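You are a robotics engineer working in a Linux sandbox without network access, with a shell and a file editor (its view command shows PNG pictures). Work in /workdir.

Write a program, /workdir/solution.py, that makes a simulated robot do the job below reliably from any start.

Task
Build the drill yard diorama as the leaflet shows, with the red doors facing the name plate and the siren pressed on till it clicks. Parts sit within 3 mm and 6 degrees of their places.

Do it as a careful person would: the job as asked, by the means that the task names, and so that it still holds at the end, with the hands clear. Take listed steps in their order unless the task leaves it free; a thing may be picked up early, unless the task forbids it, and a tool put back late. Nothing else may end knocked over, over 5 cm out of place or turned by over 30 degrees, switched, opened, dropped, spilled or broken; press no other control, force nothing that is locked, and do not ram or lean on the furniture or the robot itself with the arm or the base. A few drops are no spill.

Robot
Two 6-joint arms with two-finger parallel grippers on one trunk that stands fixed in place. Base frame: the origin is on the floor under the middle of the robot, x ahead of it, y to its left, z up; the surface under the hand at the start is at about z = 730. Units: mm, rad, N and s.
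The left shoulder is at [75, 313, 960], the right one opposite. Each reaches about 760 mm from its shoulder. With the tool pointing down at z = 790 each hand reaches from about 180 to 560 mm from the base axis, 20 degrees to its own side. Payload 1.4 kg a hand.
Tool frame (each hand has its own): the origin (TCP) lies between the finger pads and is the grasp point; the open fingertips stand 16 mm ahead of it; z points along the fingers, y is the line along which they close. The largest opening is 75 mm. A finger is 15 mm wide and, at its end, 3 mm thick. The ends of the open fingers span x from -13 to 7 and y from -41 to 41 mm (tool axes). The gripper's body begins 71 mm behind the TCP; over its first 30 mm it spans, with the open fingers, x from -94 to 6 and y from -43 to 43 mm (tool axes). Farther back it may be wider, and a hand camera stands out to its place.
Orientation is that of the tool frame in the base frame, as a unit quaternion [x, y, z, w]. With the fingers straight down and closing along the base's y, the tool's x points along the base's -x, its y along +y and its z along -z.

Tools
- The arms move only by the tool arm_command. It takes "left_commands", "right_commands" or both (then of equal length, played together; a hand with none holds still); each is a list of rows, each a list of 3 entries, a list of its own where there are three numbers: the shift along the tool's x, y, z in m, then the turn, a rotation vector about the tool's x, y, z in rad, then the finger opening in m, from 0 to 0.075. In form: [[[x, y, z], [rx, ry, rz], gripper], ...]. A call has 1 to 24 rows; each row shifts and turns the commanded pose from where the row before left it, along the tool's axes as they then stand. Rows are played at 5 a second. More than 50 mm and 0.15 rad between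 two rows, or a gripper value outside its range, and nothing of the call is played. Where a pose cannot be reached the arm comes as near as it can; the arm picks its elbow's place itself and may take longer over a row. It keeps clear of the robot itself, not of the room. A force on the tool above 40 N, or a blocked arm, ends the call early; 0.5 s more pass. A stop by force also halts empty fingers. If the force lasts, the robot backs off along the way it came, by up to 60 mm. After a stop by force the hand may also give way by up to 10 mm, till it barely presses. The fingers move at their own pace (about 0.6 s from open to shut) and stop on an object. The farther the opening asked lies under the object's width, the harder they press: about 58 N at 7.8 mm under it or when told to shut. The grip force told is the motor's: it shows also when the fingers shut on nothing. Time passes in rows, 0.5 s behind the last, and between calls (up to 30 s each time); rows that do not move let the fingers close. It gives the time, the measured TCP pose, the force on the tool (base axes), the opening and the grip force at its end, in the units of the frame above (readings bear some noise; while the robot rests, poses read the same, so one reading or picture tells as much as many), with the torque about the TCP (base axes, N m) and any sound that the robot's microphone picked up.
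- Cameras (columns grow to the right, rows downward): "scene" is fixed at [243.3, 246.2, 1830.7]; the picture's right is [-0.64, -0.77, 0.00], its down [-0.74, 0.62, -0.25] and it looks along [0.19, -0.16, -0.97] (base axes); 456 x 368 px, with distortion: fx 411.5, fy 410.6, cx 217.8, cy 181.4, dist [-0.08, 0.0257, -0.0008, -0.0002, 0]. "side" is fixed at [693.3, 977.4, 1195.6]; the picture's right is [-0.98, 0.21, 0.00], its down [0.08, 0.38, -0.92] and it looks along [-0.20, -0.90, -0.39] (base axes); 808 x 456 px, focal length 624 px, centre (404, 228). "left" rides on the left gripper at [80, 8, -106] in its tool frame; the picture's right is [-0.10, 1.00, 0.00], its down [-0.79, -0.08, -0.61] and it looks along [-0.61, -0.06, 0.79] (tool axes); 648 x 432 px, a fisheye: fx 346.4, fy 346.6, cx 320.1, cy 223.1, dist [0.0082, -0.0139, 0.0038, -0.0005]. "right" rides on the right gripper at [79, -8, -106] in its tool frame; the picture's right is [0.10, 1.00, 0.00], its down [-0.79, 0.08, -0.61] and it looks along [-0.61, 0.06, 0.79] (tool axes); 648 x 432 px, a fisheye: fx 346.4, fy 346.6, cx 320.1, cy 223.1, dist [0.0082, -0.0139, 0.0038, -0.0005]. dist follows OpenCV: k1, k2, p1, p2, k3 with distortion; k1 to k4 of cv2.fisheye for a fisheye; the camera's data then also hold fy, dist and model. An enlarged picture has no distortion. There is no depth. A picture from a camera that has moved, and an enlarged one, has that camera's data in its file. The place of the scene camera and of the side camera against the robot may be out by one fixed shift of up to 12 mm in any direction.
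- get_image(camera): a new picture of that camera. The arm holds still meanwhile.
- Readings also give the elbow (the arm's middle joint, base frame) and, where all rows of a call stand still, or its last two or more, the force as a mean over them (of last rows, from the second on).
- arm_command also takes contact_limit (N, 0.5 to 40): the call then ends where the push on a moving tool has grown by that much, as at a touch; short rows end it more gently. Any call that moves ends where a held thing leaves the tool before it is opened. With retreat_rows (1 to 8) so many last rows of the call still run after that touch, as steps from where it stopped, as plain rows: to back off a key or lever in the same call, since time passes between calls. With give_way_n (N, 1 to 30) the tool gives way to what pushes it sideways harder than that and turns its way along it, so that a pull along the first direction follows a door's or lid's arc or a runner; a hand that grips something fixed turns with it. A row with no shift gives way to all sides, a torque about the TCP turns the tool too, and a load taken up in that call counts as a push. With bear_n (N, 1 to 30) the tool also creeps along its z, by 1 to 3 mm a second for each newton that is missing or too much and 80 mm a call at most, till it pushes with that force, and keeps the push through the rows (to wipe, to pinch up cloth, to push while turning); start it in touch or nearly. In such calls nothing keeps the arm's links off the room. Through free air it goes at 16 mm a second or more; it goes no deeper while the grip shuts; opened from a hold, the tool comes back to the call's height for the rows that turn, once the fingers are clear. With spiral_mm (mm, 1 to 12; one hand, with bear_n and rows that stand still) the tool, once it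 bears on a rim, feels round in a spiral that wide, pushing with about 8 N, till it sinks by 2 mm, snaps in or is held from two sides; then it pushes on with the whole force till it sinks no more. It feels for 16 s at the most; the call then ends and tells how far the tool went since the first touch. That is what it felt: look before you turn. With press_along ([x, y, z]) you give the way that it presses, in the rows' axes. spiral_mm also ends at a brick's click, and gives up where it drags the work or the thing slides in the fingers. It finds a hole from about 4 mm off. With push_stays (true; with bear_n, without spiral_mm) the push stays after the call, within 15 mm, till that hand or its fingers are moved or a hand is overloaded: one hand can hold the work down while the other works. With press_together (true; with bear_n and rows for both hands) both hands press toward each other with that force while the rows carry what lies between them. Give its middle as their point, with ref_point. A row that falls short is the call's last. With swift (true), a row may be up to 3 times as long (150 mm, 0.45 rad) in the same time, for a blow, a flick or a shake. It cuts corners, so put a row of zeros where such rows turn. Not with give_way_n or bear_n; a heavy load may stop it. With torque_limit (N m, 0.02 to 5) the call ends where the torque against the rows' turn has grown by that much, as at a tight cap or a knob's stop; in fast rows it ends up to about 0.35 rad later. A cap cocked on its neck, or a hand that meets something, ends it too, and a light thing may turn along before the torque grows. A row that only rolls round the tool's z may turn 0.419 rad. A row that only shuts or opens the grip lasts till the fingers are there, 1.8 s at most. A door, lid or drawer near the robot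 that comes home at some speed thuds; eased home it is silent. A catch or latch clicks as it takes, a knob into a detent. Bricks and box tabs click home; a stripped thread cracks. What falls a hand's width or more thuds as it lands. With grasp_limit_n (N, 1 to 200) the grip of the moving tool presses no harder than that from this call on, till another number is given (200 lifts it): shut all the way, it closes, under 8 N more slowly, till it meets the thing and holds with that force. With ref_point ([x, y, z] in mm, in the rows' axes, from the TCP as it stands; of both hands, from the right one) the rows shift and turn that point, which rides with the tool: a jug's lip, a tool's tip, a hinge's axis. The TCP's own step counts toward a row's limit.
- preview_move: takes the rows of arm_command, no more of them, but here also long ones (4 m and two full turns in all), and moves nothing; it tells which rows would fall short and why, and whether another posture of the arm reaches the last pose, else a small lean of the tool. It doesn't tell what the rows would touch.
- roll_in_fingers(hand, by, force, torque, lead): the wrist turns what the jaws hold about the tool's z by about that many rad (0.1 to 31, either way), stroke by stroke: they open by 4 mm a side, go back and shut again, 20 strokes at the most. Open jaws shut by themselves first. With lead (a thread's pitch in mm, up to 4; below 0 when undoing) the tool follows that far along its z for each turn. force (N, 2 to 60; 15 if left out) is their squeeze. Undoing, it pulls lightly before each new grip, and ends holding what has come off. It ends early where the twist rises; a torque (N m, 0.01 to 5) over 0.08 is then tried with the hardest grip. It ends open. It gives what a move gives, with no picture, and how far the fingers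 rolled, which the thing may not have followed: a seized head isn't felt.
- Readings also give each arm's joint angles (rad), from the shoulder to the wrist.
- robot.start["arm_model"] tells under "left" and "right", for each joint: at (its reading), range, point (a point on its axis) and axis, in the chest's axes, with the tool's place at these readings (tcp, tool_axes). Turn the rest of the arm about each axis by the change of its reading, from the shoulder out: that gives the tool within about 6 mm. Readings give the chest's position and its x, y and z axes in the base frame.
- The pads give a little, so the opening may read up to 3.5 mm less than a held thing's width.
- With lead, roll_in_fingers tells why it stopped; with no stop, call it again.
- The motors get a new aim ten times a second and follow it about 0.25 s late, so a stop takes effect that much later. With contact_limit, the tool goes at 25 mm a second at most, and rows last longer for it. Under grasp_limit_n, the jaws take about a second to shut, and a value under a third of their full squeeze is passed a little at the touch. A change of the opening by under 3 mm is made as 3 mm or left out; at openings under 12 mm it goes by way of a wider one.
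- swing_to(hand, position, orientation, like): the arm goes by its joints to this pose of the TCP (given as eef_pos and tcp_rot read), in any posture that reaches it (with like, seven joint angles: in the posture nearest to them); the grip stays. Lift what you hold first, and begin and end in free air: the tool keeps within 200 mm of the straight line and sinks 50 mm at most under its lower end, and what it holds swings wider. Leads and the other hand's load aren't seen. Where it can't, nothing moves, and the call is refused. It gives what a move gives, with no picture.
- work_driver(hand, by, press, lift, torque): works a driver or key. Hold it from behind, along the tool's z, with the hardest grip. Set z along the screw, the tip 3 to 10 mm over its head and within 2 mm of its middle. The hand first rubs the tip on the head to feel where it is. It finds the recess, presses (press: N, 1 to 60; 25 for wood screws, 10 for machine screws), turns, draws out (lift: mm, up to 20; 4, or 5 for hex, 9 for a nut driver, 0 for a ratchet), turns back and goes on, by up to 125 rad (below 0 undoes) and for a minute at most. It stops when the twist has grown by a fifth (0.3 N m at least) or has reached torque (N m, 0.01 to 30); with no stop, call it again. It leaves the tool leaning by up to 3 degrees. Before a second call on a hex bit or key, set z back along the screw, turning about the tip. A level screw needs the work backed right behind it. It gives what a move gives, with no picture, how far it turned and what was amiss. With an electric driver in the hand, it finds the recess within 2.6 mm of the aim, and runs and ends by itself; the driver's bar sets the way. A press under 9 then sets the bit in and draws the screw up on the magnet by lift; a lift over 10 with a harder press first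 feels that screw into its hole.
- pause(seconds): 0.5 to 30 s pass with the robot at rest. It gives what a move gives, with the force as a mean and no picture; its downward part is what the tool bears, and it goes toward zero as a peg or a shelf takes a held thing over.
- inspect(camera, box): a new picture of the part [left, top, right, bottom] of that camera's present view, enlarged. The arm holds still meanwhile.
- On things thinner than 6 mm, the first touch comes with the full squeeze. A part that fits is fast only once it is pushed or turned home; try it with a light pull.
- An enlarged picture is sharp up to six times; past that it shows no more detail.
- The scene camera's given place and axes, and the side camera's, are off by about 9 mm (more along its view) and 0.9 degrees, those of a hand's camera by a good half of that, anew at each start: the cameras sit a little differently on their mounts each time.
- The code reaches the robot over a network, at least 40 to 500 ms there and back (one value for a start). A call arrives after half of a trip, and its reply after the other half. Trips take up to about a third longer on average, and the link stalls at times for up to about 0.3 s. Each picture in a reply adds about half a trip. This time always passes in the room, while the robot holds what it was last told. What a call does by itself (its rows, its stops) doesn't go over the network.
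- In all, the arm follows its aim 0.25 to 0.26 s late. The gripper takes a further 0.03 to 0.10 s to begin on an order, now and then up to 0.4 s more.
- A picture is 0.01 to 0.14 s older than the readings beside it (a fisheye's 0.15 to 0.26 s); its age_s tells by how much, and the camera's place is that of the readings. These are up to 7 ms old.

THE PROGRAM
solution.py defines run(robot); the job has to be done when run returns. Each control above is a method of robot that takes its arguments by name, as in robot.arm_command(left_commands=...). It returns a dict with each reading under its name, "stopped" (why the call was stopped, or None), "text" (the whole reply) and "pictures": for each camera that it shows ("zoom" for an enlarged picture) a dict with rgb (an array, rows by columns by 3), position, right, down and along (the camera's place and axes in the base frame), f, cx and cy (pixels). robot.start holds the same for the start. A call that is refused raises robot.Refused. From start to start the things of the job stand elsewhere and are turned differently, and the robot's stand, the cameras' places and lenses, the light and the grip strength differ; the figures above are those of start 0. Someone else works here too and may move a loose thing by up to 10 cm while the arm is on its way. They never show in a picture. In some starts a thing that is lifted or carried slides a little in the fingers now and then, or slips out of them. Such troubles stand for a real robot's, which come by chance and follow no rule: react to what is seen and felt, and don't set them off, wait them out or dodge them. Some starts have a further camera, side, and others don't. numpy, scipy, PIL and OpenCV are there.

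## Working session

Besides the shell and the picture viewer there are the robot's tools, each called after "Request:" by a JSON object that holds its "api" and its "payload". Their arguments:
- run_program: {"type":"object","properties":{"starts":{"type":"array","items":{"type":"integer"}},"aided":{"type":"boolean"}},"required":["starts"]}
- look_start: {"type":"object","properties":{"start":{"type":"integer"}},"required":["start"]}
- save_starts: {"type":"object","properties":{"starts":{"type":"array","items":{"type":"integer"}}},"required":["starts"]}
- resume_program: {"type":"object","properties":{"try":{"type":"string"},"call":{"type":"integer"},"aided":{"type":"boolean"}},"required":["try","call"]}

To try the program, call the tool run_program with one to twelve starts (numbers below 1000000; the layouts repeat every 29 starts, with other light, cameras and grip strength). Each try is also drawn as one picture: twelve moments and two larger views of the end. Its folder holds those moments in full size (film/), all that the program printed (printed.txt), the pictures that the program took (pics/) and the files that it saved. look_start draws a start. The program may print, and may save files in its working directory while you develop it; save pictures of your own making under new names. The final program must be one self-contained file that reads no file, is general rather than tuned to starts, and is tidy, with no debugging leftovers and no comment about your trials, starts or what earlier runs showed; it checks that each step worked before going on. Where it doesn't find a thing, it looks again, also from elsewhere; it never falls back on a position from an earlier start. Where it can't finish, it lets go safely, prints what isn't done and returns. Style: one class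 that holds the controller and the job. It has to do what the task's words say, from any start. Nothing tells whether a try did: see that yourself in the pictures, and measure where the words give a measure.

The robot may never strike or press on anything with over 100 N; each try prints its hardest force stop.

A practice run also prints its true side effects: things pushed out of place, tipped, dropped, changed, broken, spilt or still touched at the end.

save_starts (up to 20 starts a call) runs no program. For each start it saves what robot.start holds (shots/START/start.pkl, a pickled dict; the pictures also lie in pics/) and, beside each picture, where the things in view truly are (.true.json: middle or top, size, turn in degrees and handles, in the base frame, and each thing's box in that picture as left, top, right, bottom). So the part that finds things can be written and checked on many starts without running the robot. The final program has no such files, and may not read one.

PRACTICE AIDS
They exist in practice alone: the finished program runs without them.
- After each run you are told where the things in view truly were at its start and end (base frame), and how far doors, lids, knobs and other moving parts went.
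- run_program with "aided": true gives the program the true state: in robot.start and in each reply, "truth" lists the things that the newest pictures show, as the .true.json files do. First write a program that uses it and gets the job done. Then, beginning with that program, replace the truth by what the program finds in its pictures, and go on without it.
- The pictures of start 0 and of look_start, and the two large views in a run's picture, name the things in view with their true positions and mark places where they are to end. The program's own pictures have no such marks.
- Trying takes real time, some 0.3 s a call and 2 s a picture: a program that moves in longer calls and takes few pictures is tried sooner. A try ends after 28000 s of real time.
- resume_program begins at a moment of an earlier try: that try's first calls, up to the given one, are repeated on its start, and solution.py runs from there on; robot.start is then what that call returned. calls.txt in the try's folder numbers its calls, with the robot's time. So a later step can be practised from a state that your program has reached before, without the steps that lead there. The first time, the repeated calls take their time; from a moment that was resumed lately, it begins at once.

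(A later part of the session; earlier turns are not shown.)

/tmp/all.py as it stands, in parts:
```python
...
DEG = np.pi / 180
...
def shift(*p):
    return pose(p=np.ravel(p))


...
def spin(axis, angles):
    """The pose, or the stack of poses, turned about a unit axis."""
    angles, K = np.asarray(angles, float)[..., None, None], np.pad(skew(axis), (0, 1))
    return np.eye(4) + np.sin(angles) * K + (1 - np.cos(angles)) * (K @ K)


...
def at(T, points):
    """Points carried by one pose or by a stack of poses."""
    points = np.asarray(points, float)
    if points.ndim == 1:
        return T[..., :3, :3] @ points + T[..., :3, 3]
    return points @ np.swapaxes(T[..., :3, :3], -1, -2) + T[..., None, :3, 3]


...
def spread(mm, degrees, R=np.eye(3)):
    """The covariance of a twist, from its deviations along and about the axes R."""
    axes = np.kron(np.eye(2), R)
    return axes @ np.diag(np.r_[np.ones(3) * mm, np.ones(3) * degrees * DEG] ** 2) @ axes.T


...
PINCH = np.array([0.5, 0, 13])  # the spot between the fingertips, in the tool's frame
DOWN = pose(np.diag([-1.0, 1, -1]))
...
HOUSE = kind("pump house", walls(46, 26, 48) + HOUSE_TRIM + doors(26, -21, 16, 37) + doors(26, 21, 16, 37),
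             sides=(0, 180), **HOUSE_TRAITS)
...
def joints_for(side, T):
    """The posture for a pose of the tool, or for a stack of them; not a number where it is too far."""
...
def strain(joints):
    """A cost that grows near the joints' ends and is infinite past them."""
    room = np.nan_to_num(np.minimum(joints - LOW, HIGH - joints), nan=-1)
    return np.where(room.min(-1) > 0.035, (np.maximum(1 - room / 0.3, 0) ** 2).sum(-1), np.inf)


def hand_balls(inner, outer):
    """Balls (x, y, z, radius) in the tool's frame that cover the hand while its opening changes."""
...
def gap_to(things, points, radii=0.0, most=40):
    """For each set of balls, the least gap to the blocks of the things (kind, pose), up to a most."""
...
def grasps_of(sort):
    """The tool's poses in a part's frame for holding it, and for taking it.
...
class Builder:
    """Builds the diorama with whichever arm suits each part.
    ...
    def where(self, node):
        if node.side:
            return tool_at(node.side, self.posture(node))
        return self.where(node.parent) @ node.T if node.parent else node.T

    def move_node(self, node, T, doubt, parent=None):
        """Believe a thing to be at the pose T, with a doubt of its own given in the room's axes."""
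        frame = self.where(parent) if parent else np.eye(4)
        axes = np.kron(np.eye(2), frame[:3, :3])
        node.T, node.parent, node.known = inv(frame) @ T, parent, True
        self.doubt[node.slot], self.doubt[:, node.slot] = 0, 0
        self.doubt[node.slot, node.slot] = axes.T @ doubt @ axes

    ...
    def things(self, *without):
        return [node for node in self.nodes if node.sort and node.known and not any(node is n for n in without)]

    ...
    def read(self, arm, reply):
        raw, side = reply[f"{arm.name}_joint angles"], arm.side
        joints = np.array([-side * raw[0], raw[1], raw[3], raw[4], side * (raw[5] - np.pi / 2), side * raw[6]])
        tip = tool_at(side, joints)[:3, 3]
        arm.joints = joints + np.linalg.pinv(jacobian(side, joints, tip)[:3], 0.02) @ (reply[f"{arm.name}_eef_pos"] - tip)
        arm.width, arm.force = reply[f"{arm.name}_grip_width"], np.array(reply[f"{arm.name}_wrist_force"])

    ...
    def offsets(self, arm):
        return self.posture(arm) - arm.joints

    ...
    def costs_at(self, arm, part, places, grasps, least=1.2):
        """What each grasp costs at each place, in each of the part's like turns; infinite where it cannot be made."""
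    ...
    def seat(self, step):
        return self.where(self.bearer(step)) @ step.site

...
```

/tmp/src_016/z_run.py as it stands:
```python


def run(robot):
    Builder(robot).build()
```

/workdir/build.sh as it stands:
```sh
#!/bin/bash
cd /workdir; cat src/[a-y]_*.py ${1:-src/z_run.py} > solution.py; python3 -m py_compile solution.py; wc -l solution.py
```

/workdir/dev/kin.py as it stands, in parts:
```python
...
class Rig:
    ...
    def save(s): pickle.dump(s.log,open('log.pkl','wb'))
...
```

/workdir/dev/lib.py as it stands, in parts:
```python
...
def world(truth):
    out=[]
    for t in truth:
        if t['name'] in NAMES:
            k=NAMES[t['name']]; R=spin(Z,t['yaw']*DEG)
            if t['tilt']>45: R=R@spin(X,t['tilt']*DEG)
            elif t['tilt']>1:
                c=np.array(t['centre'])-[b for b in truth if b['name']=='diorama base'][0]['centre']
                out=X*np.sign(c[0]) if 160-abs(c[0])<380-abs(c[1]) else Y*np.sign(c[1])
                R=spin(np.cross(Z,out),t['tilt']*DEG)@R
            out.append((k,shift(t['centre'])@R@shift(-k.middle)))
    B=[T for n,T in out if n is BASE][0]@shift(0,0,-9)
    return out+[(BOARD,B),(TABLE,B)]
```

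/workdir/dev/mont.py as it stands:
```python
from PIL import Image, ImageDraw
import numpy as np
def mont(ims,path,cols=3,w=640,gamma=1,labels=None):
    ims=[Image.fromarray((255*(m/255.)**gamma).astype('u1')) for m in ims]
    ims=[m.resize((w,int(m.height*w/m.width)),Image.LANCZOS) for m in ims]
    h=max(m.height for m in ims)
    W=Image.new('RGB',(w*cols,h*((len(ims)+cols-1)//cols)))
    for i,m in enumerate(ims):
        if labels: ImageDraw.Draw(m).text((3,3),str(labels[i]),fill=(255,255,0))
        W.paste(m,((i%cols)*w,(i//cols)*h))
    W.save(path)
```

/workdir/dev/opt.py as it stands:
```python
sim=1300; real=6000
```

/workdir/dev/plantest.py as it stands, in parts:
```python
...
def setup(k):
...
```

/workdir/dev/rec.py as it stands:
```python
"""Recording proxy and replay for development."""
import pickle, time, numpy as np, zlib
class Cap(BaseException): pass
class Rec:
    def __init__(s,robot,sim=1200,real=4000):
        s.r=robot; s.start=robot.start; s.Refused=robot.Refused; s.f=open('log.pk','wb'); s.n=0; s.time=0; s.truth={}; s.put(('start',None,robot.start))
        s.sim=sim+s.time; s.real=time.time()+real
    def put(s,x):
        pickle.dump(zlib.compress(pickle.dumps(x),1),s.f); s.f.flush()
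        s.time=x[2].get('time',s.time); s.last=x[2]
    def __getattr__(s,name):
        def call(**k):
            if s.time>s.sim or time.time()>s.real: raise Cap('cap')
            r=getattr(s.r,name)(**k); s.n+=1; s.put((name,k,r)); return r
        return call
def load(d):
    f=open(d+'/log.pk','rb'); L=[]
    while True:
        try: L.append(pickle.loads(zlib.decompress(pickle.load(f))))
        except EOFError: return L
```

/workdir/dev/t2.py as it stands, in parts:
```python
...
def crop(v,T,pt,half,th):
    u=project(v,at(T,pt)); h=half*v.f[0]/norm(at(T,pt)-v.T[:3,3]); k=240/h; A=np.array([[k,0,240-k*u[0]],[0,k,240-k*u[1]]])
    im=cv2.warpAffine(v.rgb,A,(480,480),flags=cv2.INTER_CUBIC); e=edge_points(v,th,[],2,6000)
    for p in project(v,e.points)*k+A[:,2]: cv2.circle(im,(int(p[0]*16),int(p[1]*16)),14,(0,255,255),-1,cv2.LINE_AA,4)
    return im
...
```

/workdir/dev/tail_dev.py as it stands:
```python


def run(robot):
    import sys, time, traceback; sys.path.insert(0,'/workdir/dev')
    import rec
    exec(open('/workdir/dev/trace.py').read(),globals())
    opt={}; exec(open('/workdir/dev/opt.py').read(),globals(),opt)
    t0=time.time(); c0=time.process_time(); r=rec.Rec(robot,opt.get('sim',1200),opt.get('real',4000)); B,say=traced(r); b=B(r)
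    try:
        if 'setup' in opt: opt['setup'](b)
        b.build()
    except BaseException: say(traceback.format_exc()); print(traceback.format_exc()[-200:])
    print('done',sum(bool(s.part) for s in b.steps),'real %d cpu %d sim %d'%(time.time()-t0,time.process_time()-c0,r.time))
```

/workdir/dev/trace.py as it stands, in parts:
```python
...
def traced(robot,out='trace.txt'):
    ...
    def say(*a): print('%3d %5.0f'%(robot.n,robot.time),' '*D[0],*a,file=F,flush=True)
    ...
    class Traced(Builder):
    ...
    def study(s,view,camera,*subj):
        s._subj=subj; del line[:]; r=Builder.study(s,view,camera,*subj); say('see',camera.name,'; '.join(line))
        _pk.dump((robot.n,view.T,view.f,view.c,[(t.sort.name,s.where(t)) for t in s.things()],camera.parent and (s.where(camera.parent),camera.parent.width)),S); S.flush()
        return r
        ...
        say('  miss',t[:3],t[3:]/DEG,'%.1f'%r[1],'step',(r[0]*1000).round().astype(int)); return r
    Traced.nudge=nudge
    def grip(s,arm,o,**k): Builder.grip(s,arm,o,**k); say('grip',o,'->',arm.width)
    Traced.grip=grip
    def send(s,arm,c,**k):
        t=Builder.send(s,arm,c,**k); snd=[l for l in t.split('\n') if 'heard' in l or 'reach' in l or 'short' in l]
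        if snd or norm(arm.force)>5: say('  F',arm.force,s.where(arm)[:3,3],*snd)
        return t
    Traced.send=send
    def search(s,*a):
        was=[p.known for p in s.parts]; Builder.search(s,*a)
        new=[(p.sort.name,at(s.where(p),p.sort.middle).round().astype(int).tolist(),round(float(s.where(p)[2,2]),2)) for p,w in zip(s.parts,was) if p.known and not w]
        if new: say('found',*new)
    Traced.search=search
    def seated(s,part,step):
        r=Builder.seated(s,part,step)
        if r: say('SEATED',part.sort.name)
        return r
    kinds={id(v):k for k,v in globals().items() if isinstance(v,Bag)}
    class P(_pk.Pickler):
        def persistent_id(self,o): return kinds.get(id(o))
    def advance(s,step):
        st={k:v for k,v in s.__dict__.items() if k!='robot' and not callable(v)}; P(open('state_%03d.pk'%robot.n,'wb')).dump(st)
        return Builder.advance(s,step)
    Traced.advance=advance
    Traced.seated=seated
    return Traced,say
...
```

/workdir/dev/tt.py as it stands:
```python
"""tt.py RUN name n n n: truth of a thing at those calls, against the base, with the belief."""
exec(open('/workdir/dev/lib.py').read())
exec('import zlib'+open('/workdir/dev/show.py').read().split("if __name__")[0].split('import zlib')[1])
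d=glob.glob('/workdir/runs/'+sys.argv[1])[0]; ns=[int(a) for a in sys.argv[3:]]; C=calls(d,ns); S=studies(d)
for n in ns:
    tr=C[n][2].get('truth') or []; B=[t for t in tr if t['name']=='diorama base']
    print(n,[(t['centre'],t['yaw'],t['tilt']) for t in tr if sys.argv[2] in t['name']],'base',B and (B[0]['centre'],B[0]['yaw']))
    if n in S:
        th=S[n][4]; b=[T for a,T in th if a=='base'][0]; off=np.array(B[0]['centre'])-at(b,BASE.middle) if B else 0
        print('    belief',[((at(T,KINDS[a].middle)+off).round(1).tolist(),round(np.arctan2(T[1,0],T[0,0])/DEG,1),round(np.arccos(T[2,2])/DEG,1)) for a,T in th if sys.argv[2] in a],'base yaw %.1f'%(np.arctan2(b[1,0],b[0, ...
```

```bash
cd /workdir/dev; sed -i 's/                out=X\*np/                way=X*np/; s/np.cross(Z,out),t/np.cross(Z,way),t/' lib.py; (python3 plantest.py $(seq 0 14) > /tmp/p1.txt &  python3 plantest.py $(seq 15 28) > /tmp/p2.txt; wait); cat /tmp/p1.txt /tmp/p2.txt | cut -c1-220
```

```text
0  |butt R0,0 |hous FAIL |roof L0,1 |stor L0,0 |stor L0,0 |stor L0,1 |deck L1,1 |sire L1,1 |post R3,3 |post R0,0 5s
1  |butt R4,1 |hous L*0,0 |roof L1,1 |stor L0,0 |stor L0,0 |stor L0,0 |deck L1,0 |sire L0,1 |post R0,1 |post R0,0 2s
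2  |butt R0,0 |hous R0,0 |roof L1,1 |stor L0,0 |stor L0,0 |stor L0,0 |deck L1,0 |sire L0,1 |post R0,1 |post R0,0 2s
3  |butt R0,0 |hous FAIL |roof L*2,1 |stor L0,0 |stor L0,0 |stor L0,0 |deck L1,1 |sire L1,1 |post R3,3 |post R0,0 4s
4  |butt R0,0 |hous R0,0 R0,0 |roof L1,1 |stor L0,0 |stor L0,0 |stor L*0,0 |deck L1,1 |sire L1,4 |post R3,3 |post R0,0 11s
5  |butt R0,0 |hous L*0,0 |roof R1,1 |stor L0,0 |stor L0,0 |stor L0,0 |deck L1,1 |sire R1,2 |post R0,0 |post R0,0 2s
6  |butt R0,0 |hous L*0,0 |roof L1,1 |stor L1,0 |stor L0,0 |stor L0,0 |deck L1,1 |sire L0,1 |post R3,3 |post R0,0 2s
7  |butt R0,0 |hous R0,0 |roof R1,1 |stor L0,0 |stor L0,0 |stor L0,0 |deck L1,1 |sire L1,1 |post R3,3 |post R0,0 2s
8  |butt R0,0 R0,3 |hous R*0,0 |roof R1,1 |stor L0,0 |stor L0,0 |stor L0,0 |deck L1,1 |sire L1,1 |post R0,0 |post R0,0 14s
9  |butt R0,0 |hous R0,0 L0,0 |roof L0,1 |stor L0,0 |stor L0,0 |stor L0,0 |deck L1,0 |sire L2,1 |post R0,1 |post R0,0 13s
10  |butt R0,0 |hous R0,0 |roof R1,1 |stor L*0,0 |stor L0,0 |stor L0,0 |deck L1,1 |sire L3,3 |post R0,0 |post R0,0 2s
11  |butt R0,0 |hous R0,0 R0,0 |roof R1,1 |stor L0,0 |stor L0,0 |stor R0,0 |deck L1,1 |sire L1,1 |post R0,0 |post R0,0 13s
12  |butt R0,0 |hous R0,0 |roof L0,1 |stor L0,0 |stor L0,0 |stor L0,0 |deck L1,1 |sire R1,2 |post R0,0 |post R0,0 2s
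13  |butt R0,0 R3,1 |hous R0,0 |roof R2,1 |stor L0,0 |stor L0,0 |stor L0,0 |deck L1,1 |sire L0,1 |post R0,0 |post R0,0 15s
14  |butt R0,0 |hous L*0,0 |roof R2,1 |stor L0,0 |stor L0,0 |stor L0,0 |deck L1,1 |sire L0,1 |post R3,3 |post R0,0 2s
15  |butt R0,0 |hous R0,0 |roof R1,1 |stor L0,0 |stor L0,0 |stor L0,0 |deck L1,1 |sire L1,1 |post R0,0 |post R0,0 3s
16  |butt R0,0 |hous L0,0 |roof L1,1 |stor L0,0 |stor L0,0 |stor L0,0 |deck L1,0 |sire L1,1 |post R0,1 |post R0,0 2s
17  |butt R0,0 |hous R*1,1 |roof R1,1 |stor L0,0 |stor L0,0 |stor L0,0 |deck L0,1 |sire L0,1 |post R1,1 |post R0,0 2s
18  |butt R0,0 |hous R0,0 |roof L1,1 |stor L0,0 |stor L0,0 |stor L0,0 |deck L1,0 |sire L0,1 |post R0,1 |post R0,0 2s
19  |butt R0,0 |hous R0,0 |roof R1,1 |stor L0,0 |stor L0,0 |stor L0,0 |deck L1,1 |sire L0,1 |post R0,0 |post R0,0 3s
20  |butt R0,0 |hous R*1,1 R0,0 |roof R0,1 |stor L0,0 |stor L0,0 |stor L0,0 |deck L1,1 |sire L1,1 |post R0,0 |post R0,0 17s
21  |butt R0,0 |hous R*0,0 |roof L1,1 |stor L0,0 |stor L0,0 |stor R*1,1 |deck L1,1 |sire L2,1 |post R1,1 |post R0,0 2s
22  |butt R0,0 |hous R0,0 |roof R1,1 |stor L0,0 |stor R0,0 |stor L0,0 |deck L1,1 |sire L1,1 |post R0,0 |post R0,0 3s
23  |butt R0,0 |hous R0,0 |roof R1,1 |stor L0,0 |stor L0,0 |stor L0,0 |deck L1,1 |sire L0,1 |post R0,0 |post R0,0 2s
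24  |butt R0,0 |hous R0,0 |roof L1,0 |stor L0,0 |stor L0,0 |stor L0,0 |deck L1,1 |sire L0,1 |post R0,0 |post R0,0 3s
25  |butt R0,0 |hous R0,0 |roof R2,1 |stor L0,0 |stor L0,0 |stor L0,0 |deck L1,1 |sire L0,1 |post R3,3 |post R0,0 2s
26  |butt R0,0 |hous R2,1 |roof L1,1 |stor L0,0 |stor L0,0 |stor L0,0 |deck L1,1 |sire L0,1 |post L3,3 |post R0,0 2s
27  |butt R0,0 |hous R0,0 |roof L1,1 |stor L0,0 |stor L0,0 |stor L0,0 |deck L1,0 |sire L0,1 |post R0,1 |post R0,0 3s
28  |butt R0,0 |hous L*2,1 |roof L1,1 |stor L0,0 |stor L0,0 |stor L0,0 |deck L1,1 |sire L0,1 |post L3,3 |post R0,0 5s
```

```bash
cd /workdir/dev; cat > t13.py <<'EOF'
exec(open('plantest.py').read().split("if __name__")[0])
for k in map(int,sys.argv[1:]):
    b=setup(k); b.move_node(b.parts[0],b.seat(b.steps[0]),spread(1,1),b.base); p=b.parts[1]; g=grasps_of(p.sort); T=b.where(p)
    print(k,at(T,p.sort.middle),'yaw %.0f tilt %.0f'%(np.arctan2(T[1,0],T[0,0])/DEG,np.arccos(T[2,2])/DEG),'base',b.where(b.base)[:2,3],end=' ')
    for arm in b.arms:
        tools=(T@p.sort.turns[:,None]@g.takes).reshape(-1,4,4); off=b.offsets(arm); ok=tools[:,2,2]<0.1; print('|',arm.name[0],end=' ')
        for U in (tools,tools@shift(0,0,-45),shift(0,0,24)@tools): ok&=np.isfinite(strain(joints_for(arm.side,U)-off)); print(ok.sum(),end=' ')
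        c=b.costs_at(arm,p,T[None],g.takes); print('fin',np.isfinite(c).sum(),end=' ')
    print(len(g.takes))
EOF
python3 t13.py 0 3 9 11 15 17 18 20 26 28
```

```text
0 [680. 145. 766.] yaw -108 tilt 13 base [512.1 103. ] | l 11 9 9 fin 0 | r 38 38 38 fin 0 6346
3 [ 713. -180.  763.] yaw 113 tilt 11 base [512.1 103. ] | l 0 0 0 fin 0 | r 21 21 21 fin 0 6346
9 [ 585. -198.  765.] yaw 7 tilt 9 base [412.1 103. ] | l 69 69 69 fin 0 | r 802 770 763 fin 290 6346
11 [ 587. -306.  765.] yaw 6 tilt 9 base [412.1   3. ] | l 0 0 0 fin 0 | r 818 787 783 fin 308 6346
15 [ 600. -294.  764.] yaw -160 tilt 7 base [412.1   3. ] | l 0 0 0 fin 0 | r 799 777 768 fin 281 6346
17 [ 631. -201.  766.] yaw 113 tilt 11 base [462.1  53. ] | l 88 88 88 fin 0 | r 218 184 180 fin 74 6346
18 [ 608. -171.  763.] yaw -155 tilt 6 base [412.1 103. ] | l 12 12 12 fin 0 | r 753 723 712 fin 221 6346
20 [639. -31. 764.] yaw 89 tilt 14 base [462.1   3. ] | l 86 86 86 fin 0 | r 115 109 109 fin 15 6346
26 [ 630. -166.  766.] yaw -113 tilt 12 base [462.1 103. ] | l 0 0 0 fin 0 | r 477 439 432 fin 85 6346
28 [644. -36. 763.] yaw -85 tilt 11 base [462.1 103. ] | l 126 126 123 fin 7 | r 80 80 79 fin 9 6346
```

```bash
cd /workdir/dev; cat > t15.py <<'EOF'
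exec(open('plantest.py').read().split("if __name__")[0])
balls=hand_balls(75,75)
def clear(tools): return gap_to([(HOUSE,np.eye(4))],at(tools,balls[:,:3]),balls[:,3])
L=[(x,z,lean,yaw,roll,side) for x in(-38,-28,-14,0,14,28,38) for z in(24,32,40) for lean in range(-90,91,10) for yaw in range(-40,41,8) for roll in range(-40,41,8) for side in(0,180)]
A=np.array(L,float); tools=np.array([np.eye(4)]*len(A)); tools[:,0,3]=A[:,0]; tools[:,2,3]=A[:,1]
tools=spin(Z,A[:,5]*DEG)@tools@spin(Z,A[:,3]*DEG)@spin(X,A[:,4]*DEG)@spin(Y,A[:,2]*DEG)@DOWN@shift(-PINCH)
G=np.concatenate([clear(t) for t in np.array_split(tools,100)]); A,tools,G=A[G>0.5],tools[G>0.5],G[G>0.5]; print(len(A))
for k in map(int,sys.argv[1:]):
    b=setup(k); b.move_node(b.parts[0],b.seat(b.steps[0]),spread(1,1),b.base); p=b.parts[1]; T=b.where(p)
    for arm in b.arms:
        c=b.costs_at(arm,p,T[None],tools)[0,0]; ok=np.isfinite(c); print(k,arm.name,ok.sum(),(ok&(G>2)).sum(),(ok&(G>3)).sum())
        for i in np.argsort(c-0.4*np.minimum(G,4))[:3]:
            if ok[i]: print('   ',A[i],'gap %.1f cost %.1f'%(G[i],c[i]),joints_for(arm.side,T@tools[i]))
EOF
python3 t15.py 0 3 20 28
```

```text
42168
0 left 328 83 14
    [ 38.  40. -30.  40.  40.   0.] gap 4.5 cost 0.3 [-0.34  1.18  0.88  0.46 -0.06 -0.98]
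    [ 38.  40. -40. -32. -32. 180.] gap 4.9 cost 0.3 [-0.19  1.24  0.76  0.54  0.21  1.01]
    [ 38.  40. -30. -40. -40. 180.] gap 4.5 cost 0.3 [-0.09  1.3   0.67  0.56 -0.16  0.92]
0 right 0 0 0
3 left 0 0 0
3 right 146 41 11
    [ 38.  40. -30. -40. -40.   0.] gap 4.5 cost 0.3 [0.25 1.25 0.77 0.47 0.17 1.12]
    [ 38.  40. -40. -40. -40.   0.] gap 4.7 cost 0.4 [0.2  1.18 0.95 0.29 0.36 1.15]
    [ 38.  40. -40.  40.  40. 180.] gap 4.7 cost 0.5 [ 0.05  1.35  0.64  0.41  0.12 -0.84]
20 left 49 33 13
    [-38.  40.  10. -40.  40. 180.] gap 4.3 cost 0.2 [-0.52  1.3   0.63  0.7  -0.05 -1.65]
    [ 38.  40. -30. -40. -40.   0.] gap 4.5 cost 0.3 [-0.47  1.29  0.66  0.65  0.27  1.45]
    [ 38.  40. -40. -40. -40.   0.] gap 4.7 cost 0.4 [-0.53  1.29  0.68  0.63  0.48  1.49]
20 right 766 542 250
    [-38.  40.  10.  40. -40.   0.] gap 4.3 cost 0.2 [0.43 1.12 1.   0.52 0.07 1.71]
    [ 38.  40. -10.  40.  40. 180.] gap 4.7 cost 0.2 [ 0.27  1.25  0.73  0.68  0.15 -1.29]
    [ 38.  40. -20.  40.  40. 180.] gap 4.6 cost 0.2 [ 0.32  1.15  0.92  0.54 -0.05 -1.34]
28 left 307 191 90
    [-38.  40.   0. -40.  40.   0.] gap 4.2 cost 0.2 [-0.5   1.28  0.68  0.65 -0.15 -1.6 ]
    [ 38.  40. -20. -40. -40. 180.] gap 4.6 cost 0.2 [-0.45  1.28  0.68  0.63  0.18  1.5 ]
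    [-38.  40.  10. -40.  40.   0.] gap 4.3 cost 0.3 [-0.56  1.32  0.63  0.66  0.06 -1.55]
28 right 578 429 220
    [ 38.  40. -10.  40.  40.   0.] gap 4.7 cost 0.2 [ 0.24  1.29  0.68  0.65  0.22 -1.18]
    [ 38.  40. -20.  40.  40.   0.] gap 4.6 cost 0.2 [ 0.29  1.16  0.95  0.45  0.03 -1.23]
    [ 38.  40. -30.  32.  32.   0.] gap 4.2 cost 0.2 [ 0.39  1.27  0.67  0.74 -0.31 -1.38]
```

```bash
cd /workdir/dev; python3 - <<'EOF'
s=open('trace.py').read()
s=s.replace("t=Builder.send(s,arm,c,**k); snd=[l for l in t.split","Builder.send(s,arm,c,**k); snd=[l for l in robot.last['text'].split").replace("*snd)\n        return t\n","*snd)\n")
s=s.replace("    Traced.send=send\n","""    Traced.send=send
    def see_load(s,arm,*a):
        p=arm.load
        try: Builder.see_load(s,arm,*a)
        finally:
            if arm.load:
                say('  load %.2f'%p.score,at(p.T,p.sort.middle),'axis',(p.T[:3,2]*100).round().astype(int),'anchor',at(arm.hold,p.sort.middle))
                c=arm.camera; v=s._view; _pk.dump((robot.n,s.where(c),v.f,v.c,[(t.sort.name,s.where(t)) for t in s.things()],(s.where(arm),arm.width)),S); S.flush()
    Traced.see_load=see_load
    def attempt(s,*a):
        r=Builder.attempt(s,*a); s._bad=getattr(s,'_bad',0)+(not r)
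        if s._bad>getattr(s,'_most',99): raise robot.Cap('setbacks')
        return r
    Traced.attempt=attempt
""")
s=s.replace("s._subj=subj; del","s._subj=subj; s._view=view; del").replace("if k!='robot' and","if k!='robot' and k[0]!='_' and")
open('trace.py','w').write(s)
s=open('rec.py').read(); s=s.replace("class Rec:\n","class Rec:\n    Cap=Cap\n"); open('rec.py','w').write(s)
s=open('tail_dev.py').read(); s=s.replace("b=B(r)\n","b=B(r); b._most=opt.get('most',99)\n").replace("print(traceback.format_exc()[-200:])","print(traceback.format_exc()[-60:])"); open('tail_dev.py','w').write(s)
EOF
echo 'sim=1100; real=5400; most=5' > opt.py; cd ..; ./build.sh dev/tail_dev.py; df -h /workdir | tail -1; du -sh runs
```

```text
1793 solution.py
/dev/vda        252G  4.9G   77G   7% /
3.1G	runs
```

Request:
{"api": "run_program", "payload": {"starts": [4,8,9,12], "aided": true}}

```text
start 4: the program ran to its end; ended at 429 s after 276 calls; force stops 0; side effects: siren is still touched; picture: runs/017_start4/film.png
truly, at the start (base frame, mm): tower ground storey middle [343.0, 222.0, 768.0], turned -92.0 degrees; tower window storey middle [639.0, 161.0, 765.0], turned -114.0 degrees; tower window storey middle [609.0, 420.0, 768.0], turned 111.0 degrees; tower roof deck middle [380.0, 459.0, 754.0], turned 61.0 degrees; model pump house middle [482.0, -301.0, 763.0], turned 6.0 degrees; pump house roof middle [413.0, -99.0, 752.0], turned 58.0 degrees; model water butt middle [348.0, -208.0, 758.0], turned 165.0 degrees; model lantern post middle [492.0, -217.0, 787.0], turned -90.0 degrees; model lantern post middle [552.0, -217.0, 787.0], turned -90.0 degrees; model siren middle [285.0, -104.0, 740.0], turned -89.0 degrees; diorama base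 middle [462.0, 103.0, 750.0], turned -90.0 degrees; diorama project board middle [462.0, 103.0, 739.0], turned -90.0 degrees
truly, at the end (base frame, mm): tower ground storey middle [486.0, 175.0, 782.0], turned -91.0 degrees; tower window storey middle [486.0, 175.0, 832.0], turned 179.0 degrees; tower window storey middle [486.0, 174.0, 882.0], turned 89.0 degrees; tower roof deck middle [486.0, 174.0, 918.0], turned 89.0 degrees; model pump house middle [488.0, 75.0, 781.0], turned -90.0 degrees; pump house roof middle [488.0, 75.0, 814.0], turned 89.0 degrees; model water butt middle [496.0, -1.0, 772.0], turned -60.0 degrees; model lantern post middle [492.0, -217.0, 787.0], turned -90.0 degrees; model lantern post middle [552.0, -217.0, 787.0], turned -90.0 degrees; model siren middle [483.0, 174.0, 957.0], turned 69.0 degrees; diorama base middle [462.0, 103.0, 750.0], turned -90.0 degrees; diorama project board middle [462.0, 103.0, 739.0], turned -90.0 degrees; diorama leaflet middle [781.0, 115.0, 863.0], turned -90.0 degrees
Setback: the siren is not to be seen in the fingers
Setback: the siren is not to be seen in the fingers
Setback: the siren is not to be seen in the fingers
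Setback: the siren is not to be seen in the fingers
Setback: the siren is not to be seen in the fingers
Setback: the siren is not to be seen in the fingers
^^
  File "<string>", line 71, in attempt
rec.Cap: setbacks

done 7 real 1723 cpu 60 sim 428

start 8: the program ran to its end; ended at 125 s after 55 calls; force stops 0; side effects: none; picture: runs/017_start8/film.png
truly, at the start (base frame, mm): tower ground storey middle [333.0, 28.0, 768.0], turned 72.0 degrees; tower window storey middle [583.0, 344.0, 768.0], turned 89.0 degrees; tower window storey middle [435.0, 408.0, 765.0], turned 41.0 degrees; tower roof deck middle [333.0, 323.0, 754.0], turned -73.0 degrees; model pump house middle [616.0, -29.0, 767.0], turned -90.0 degrees; pump house roof middle [467.0, -212.0, 752.0], turned -90.0 degrees; model water butt middle [422.0, -408.0, 744.0], turned 6.0 degrees; model lantern post middle [492.0, -317.0, 787.0], turned -90.0 degrees; model lantern post middle [552.0, -317.0, 787.0], turned -90.0 degrees; model siren middle [323.0, -114.0, 748.0], turned 32.0 degrees; diorama base middle [462.0, 3.0, 750.0], turned -90.0 degrees; diorama project board middle [462.0, 3.0, 739.0], turned -90.0 degrees
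truly, at the end (base frame, mm): tower ground storey middle [333.0, 28.0, 768.0], turned 72.0 degrees; tower window storey middle [583.0, 344.0, 768.0], turned 89.0 degrees; tower window storey middle [435.0, 408.0, 765.0], turned 41.0 degrees; tower roof deck middle [333.0, 323.0, 754.0], turned -73.0 degrees; model pump house middle [616.0, -29.0, 767.0], turned -90.0 degrees; pump house roof middle [467.0, -212.0, 752.0], turned -90.0 degrees; model water butt middle [422.0, -408.0, 744.0], turned 6.0 degrees; model lantern post middle [492.0, -317.0, 787.0], turned -90.0 degrees; model lantern post middle [552.0, -317.0, 787.0], turned -90.0 degrees; model siren middle [323.0, -114.0, 748.0], turned 32.0 degrees; diorama project board middle [462.0, 3.0, 739.0], turned -90.0 degrees; diorama base middle [462.0, 3.0, 750.0], turned -90.0 degrees
Setback: the water butt is not where it was
Setback: the water butt is not where it was
Setback: the water butt is not where it was
Setback: the water butt is not where it was
Setback: the water butt is not where it was
Setback: the water butt is not where it was
^^
  File "<string>", line 71, in attempt
rec.Cap: setbacks

done 0 real 346 cpu 11 sim 124

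start 9: the program ran to its end; ended at 507 s after 292 calls; force stops 0; side effects: none; picture: runs/017_start9/film.png
truly, at the start (base frame, mm): tower ground storey middle [362.0, 303.0, 768.0], turned -90.0 degrees; tower window storey middle [541.0, 224.0, 768.0], turned 27.0 degrees; tower window storey middle [565.0, 109.0, 768.0], turned -10.0 degrees; tower roof deck middle [335.0, 474.0, 754.0], turned 55.0 degrees; model pump house middle [585.0, -198.0, 765.0], turned 7.0 degrees; pump house roof middle [248.0, -57.0, 752.0], turned 157.0 degrees; model water butt middle [346.0, -236.0, 758.0], turned -166.0 degrees; model lantern post middle [442.0, -217.0, 787.0], turned -90.0 degrees; model lantern post middle [502.0, -217.0, 787.0], turned -90.0 degrees; model siren middle [242.0, 23.0, 739.0], turned 49.0 degrees; diorama base middle [412.0, 103.0, 750.0], turned -90.0 degrees; diorama project board middle [412.0, 103.0, 739.0], turned -90.0 degrees
truly, at the end (base frame, mm): tower ground storey middle [436.0, 175.0, 782.0], turned -90.0 degrees; tower window storey middle [437.0, 174.0, 832.0], turned 90.0 degrees; tower window storey middle [437.0, 175.0, 882.0], turned 0.0 degrees; tower roof deck middle [437.0, 174.0, 918.0], turned -180.0 degrees; model pump house middle [438.0, 75.0, 781.0], turned -90.0 degrees; pump house roof middle [438.0, 74.0, 814.0], turned -90.0 degrees; model water butt middle [446.0, -1.0, 772.0], turned 75.0 degrees; model lantern post middle [375.0, -154.0, 746.0], turned 171.0 degrees; model lantern post middle [502.0, -217.0, 787.0], turned -90.0 degrees; model siren middle [437.0, 174.0, 936.0], turned -89.0 degrees; diorama base middle [412.0, 103.0, 750.0], turned -90.0 degrees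; diorama project board middle [412.0, 103.0, 739.0], turned -90.0 degrees
Setback: the ground storey is not where it was
Setback: the right arm was stopped: stopped in row 11 (right hand): the held thing left the tool; the commanded pose is now the measured one
Setback: no hand can take the lantern post to its place
Setback: no hand can take the lantern post to its place
Setback: no hand can take the lantern post to its place
Setback: no hand can take the lantern post to its place
^^
  File "<string>", line 71, in attempt
rec.Cap: setbacks

done 8 real 1995 cpu 66 sim 506

start 12: the program ran to its end; ended at 458 s after 431 calls; force stops 0; side effects: pump house is still touched; picture: runs/017_start12/film.png
truly, at the start (base frame, mm): tower ground storey middle [308.0, 255.0, 768.0], turned 89.0 degrees; tower window storey middle [543.0, 116.0, 768.0], turned -31.0 degrees; tower window storey middle [520.0, 421.0, 768.0], turned -169.0 degrees; tower roof deck middle [321.0, 370.0, 754.0], turned -59.0 degrees; model pump house middle [542.0, -79.0, 767.0], turned -85.0 degrees; pump house roof middle [243.0, -18.0, 751.0], turned 179.0 degrees; model water butt middle [328.0, -291.0, 758.0], turned -88.0 degrees; model lantern post middle [442.0, -267.0, 787.0], turned -90.0 degrees; model lantern post middle [502.0, -267.0, 787.0], turned -90.0 degrees; model siren middle [384.0, -171.0, 748.0], turned 28.0 degrees; diorama base middle [412.0, 53.0, 750.0], turned -90.0 degrees; diorama project board middle [412.0, 53.0, 739.0], turned -90.0 degrees
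truly, at the end (base frame, mm): tower ground storey middle [308.0, 255.0, 768.0], turned 89.0 degrees; tower window storey middle [543.0, 116.0, 768.0], turned -31.0 degrees; tower window storey middle [520.0, 421.0, 768.0], turned -169.0 degrees; tower roof deck middle [321.0, 370.0, 754.0], turned -59.0 degrees; model pump house middle [439.0, 35.0, 790.0], turned -88.0 degrees; pump house roof middle [243.0, -18.0, 751.0], turned 180.0 degrees; model water butt middle [447.0, -51.0, 772.0], turned -55.0 degrees; model lantern post middle [442.0, -267.0, 787.0], turned -90.0 degrees; model lantern post middle [502.0, -267.0, 787.0], turned -90.0 degrees; model siren middle [384.0, -171.0, 748.0], turned 28.0 degrees; diorama base middle [412.0, 53.0, 750.0], turned -90.0 degrees; diorama project board middle [412.0, 53.0, 739.0], turned -90.0 degrees; diorama leaflet middle [743.0, 61.0, 863.0], turned -79.0 degrees
Setback: the water butt is not where it was
Setback: the pump house does not go into its place
Setback: the pump house does not go into its place
Setback: the pump house does not go into its place
Setback: the pump house does not go into its place
Setback: the pump house does not go into its place
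^^
  File "<string>", line 71, in attempt
rec.Cap: setbacks

done 1 real 2273 cpu 100 sim 458
```

```bash
cd /workdir/dev; awk '$1>=222 && $1<=262' ../runs/017_start4/trace.txt | cut -c1-150 | head -60; echo; awk '$1>=25' ../runs/017_start8/trace.txt | cut -c1-150 | head -24
```

```text
223   350    see left base 0.51/243 1.6mm 0.2d; window 0.42/255 0.3mm 0.1d; NO ground 0.45/162 0.1mm 0.1d; NO window 0.46/226 0.2mm 0.0d
223   350      load 0.43 [0.6 0.  5.4] axis [ 14   1 -99] anchor [0.6 0.1 5.5]
223   350      miss [ 0.9 -1.4  1.8] [ 0.5 -0.8  0.5] 2.4 step [ 0 -4  0  0 -7 15]
225   352    see left base 0.54/249 0.7mm 0.1d; window 0.34/255 0.2mm 0.0d; NO ground 0.43/185 0.1mm 0.1d; NO window 0.47/227 0.2mm 0.0d
225   352      load 0.42 [0.6 0.  5.4] axis [ 14   1 -99] anchor [0.6 0.1 5.5]
225   352      miss [ 0.9 -0.3  1.2] [ 0.8 -0.9  0.4] 1.5 step [ 0 -3  0  0  0 12]
225   352   lower left 
227   355    see left base 0.52/248 0.6mm 0.2d; window 0.38/252 0.1mm 0.0d; NO ground 0.40/180 0.1mm 0.1d; NO window 0.43/227 0.2mm 0.0d
227   355      load 0.42 [0.6 0.  5.4] axis [ 14   1 -99] anchor [0.6 0.1 5.5]
227   355      misfit [0.2 0.1 6.7] 1.5d
227   355      miss [-0.2 -0.1 -9.2] [ 0.7 -1.3  0.3] 11.6 step [  0   0  37 -38   0  -5]
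229   357    see left base 0.54/250 0.9mm 0.1d; NO window 0.47/227 0.4mm 0.1d; NO ground 0.34/199 0.1mm 0.1d; NO window 0.29/227 0.3mm 0.1d
229   357      load 0.44 [0.7 0.  5.5] axis [ 13   0 -99] anchor [0.6 0.1 5.5]
229   357      misfit [ 0.2 -0.  -1.5] 1.9d
229   357   release left window storey
231   361    grip 75 -> 75.2
233   363    see left base 0.56/248 0.5mm 0.0d; roof d 0.58/235 0.7mm 0.7d; NO ground 0.28/148 0.1mm 0.0d; NO window 0.20/137 0.4mm 0.0d; NO window 0.
233   363    misfit [ 0.2 -0.5 -1.7] 1.6d
233   363  SEATED roof deck
233   363  pick siren siren
233   363   plan_pick siren siren 
233   363     -> left at [ 279.4 -111.3  727.1] pinch [ 0.  0. 11.] tilt 13 
235   369   see left base 0.50/251 1.6mm 0.4d; board 0.59/250 3.3mm 0.2d; siren 0.55/91 1.9mm 4.9d
235   369   reconsider left siren
236   369   plan_pick siren siren 
236   369     -> left at [ 285.7 -109.6  737.3] pinch [ 0.  3. 10.] tilt 5 
239   378   see left base 0.42/16 1.2mm 0.1d; board 0.66/181 2.9mm 0.4d; siren 0.63/148 2.4mm 1.2d
239   378   reconsider left siren
242   381   see left siren 0.63/165 1.0mm 0.3d
242   381     miss [-2.2 -1.6 -3.9] [-0.   0.6 -0.3] 3.7 step [  0   8   0  -8 -14  -5]
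243   383     miss [-1.5  3.5 -2.8] [ 1.  -0.1  0.1] 3.8 step [ 0  6  0 10  0  3]
244   385     miss [-1.   1.8 -2.3] [ 0.6 -0.3 -0. ] 2.5 step [0 5 0 4 0 0]
245   386     miss [ 0.2 -1.6  0.2] [-0.2 -0.6 -0.1] 1.4 step [ 0  0  0 -6 -2  0]
246   389   grip 0 -> 19.6
248   390   see left 
249   390   see left 
249   390     load 0.19 [ 1.8  0.3 16.8] axis [-100   -5    0] anchor [ 1.8  0.3 16.8]
249   390  put left siren
249   390   plan_put left siren
249   390     -> roof deck [487.4 164.2 919.8] tilt 90
252   401   see left roof d 0.35/235 1.8mm 0.7d
253   401   see left roof d 0.36/238 1.2mm 0.5d
253   401     load 0.09 [ 2.6  0.3 16.9] axis [-99  -6 -15] anchor [ 2.6  0.3 16.9]
253   401   plan_put left siren
253   401     -> roof deck [489.  164.3 919. ] tilt 81
255   404   see left roof d 0.42/239 1.1mm 0.3d
256   404   see left 
256   404     load 0.09 [ 2.6  0.3 16.9] axis [-99  -6 -15] anchor [ 2.6  0.3 16.9]
256   404   !! RuntimeError('the siren is not to be seen in the fingers')
256   404  withdraw left
257   408  withdraw right
257   408  put left siren
257   408   plan_put left siren
257   408     -> roof deck [489.  164.2 918.8] tilt 81
259   409   see left roof d 0.37/235 0.4mm 0.1d
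260   409   see left roof d 0.59/246 0.3mm 0.1d
260   409     load 0.09 [ 2.6  0.3 16.9] axis [-99  -6 -15] anchor [ 2.6  0.3 16.9]
260   409   !! RuntimeError('the siren is not to be seen in the fingers')
260   409  withdraw left
261   413  withdraw right

 26    56   see right base 0.39/216 4.9mm 0.5d; board 0.44/245 1.9mm 0.2d
 26    56  pick water butt water butt
 26    56   plan_pick water butt water butt 
 26    56     -> right at [ 418.8 -406.8  725.1] pinch [ 0.  0. 19.] tilt 10 
 29    64   see right board 0.64/244 6.5mm 0.3d; NO water  0.22/256 3.7mm 2.3d; NO lanter 0.23/242 1.9mm 0.9d
 29    64   !! RuntimeError('the water butt is not where it was')
 29    64  withdraw left
 29    64  withdraw right
 30    67  pick water butt water butt
 30    67   plan_pick water butt water butt 
 30    67     -> right at [ 413.3 -409.8  725. ] pinch [ 0.  0. 19.] tilt 10 
 33    74   see right board 0.46/249 3.5mm 0.4d; NO water  0.23/252 11.0mm 17.1d
 33    74   lose water butt
 33    74   !! RuntimeError('the water butt is not where it was')
 33    74  withdraw left
 33    74  withdraw right
 34    77  seek water butt
 36    80   see right board 0.29/251 1.6mm 0.2d
 36    80   found ('water butt', [414, -419, 747], 0.99)
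 36    80  pick water butt water butt
 36    80   plan_pick water butt water butt 
 36    80     -> right at [ 412.4 -417.8  728.6] pinch [ 0.  0. 19.] tilt 7 
 38    85   see right base 0.40/198 1.5mm 0.3d; NO water  0.16/255 8.0mm 6.6d
 38    85   lose water butt
```

```bash
cd /workdir/dev; python3 show.py 017_start4 249 253 256 260 cols=4 w=400; cp /tmp/s.png /tmp/a.png; python3 show.py 017_start8 29 33 36 38 cols=2 w=800; python3 -c "
from PIL import Image
a,b=Image.open('/tmp/a.png'),Image.open('/tmp/s.png'); c=Image.new('RGB',(1600,400+1340)); c.paste(a,(0,0)); c.paste(b.crop((0,0,1600,534)),(0,400)); c.paste(b.crop((0,800,1600,1334)),(0,934)); c.crop((0,0,1600,1470)).save('/tmp/s.png')"; grep found ../runs/017_start8/trace.txt | head -3 | cut -c1-200; python3 tt.py 017_start4 siren 249 253 256 | cut -c1-150
```

```text
 12     6    found ('water butt', [417, -404, 750], 0.99) ('pump house', [606, -30, 767], 1.0) ('roof', [457, -214, 751], 1.0) ('storey', [323, 26, 769], 1.0) ('storey', [571, 343, 768], 1.0) ('window
 36    80   found ('water butt', [414, -419, 747], 0.99)
 41    91   found ('water butt', [414, -419, 744], 1.0)
249 [([286.0, -103.0, 765.0], -93.0, 85)] base ([462.0, 103.0, 750.0], -90.0)
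    belief [([280.1, -97.4, 767.3], np.float64(-92.0), np.float64(84.6))] base yaw -91.5
253 [([479.0, 169.0, 956.0], 83.0, 2)] base ([462.0, 103.0, 750.0], -90.0)
    belief [([485.0, 170.5, 956.1], np.float64(101.2), np.float64(8.2))] base yaw -91.5
256 [([484.0, 173.0, 962.0], 69.0, 8)] base ([462.0, 103.0, 750.0], -90.0)
    belief [([490.8, 173.8, 962.6], np.float64(87.8), np.float64(0.7))] base yaw -91.5
```

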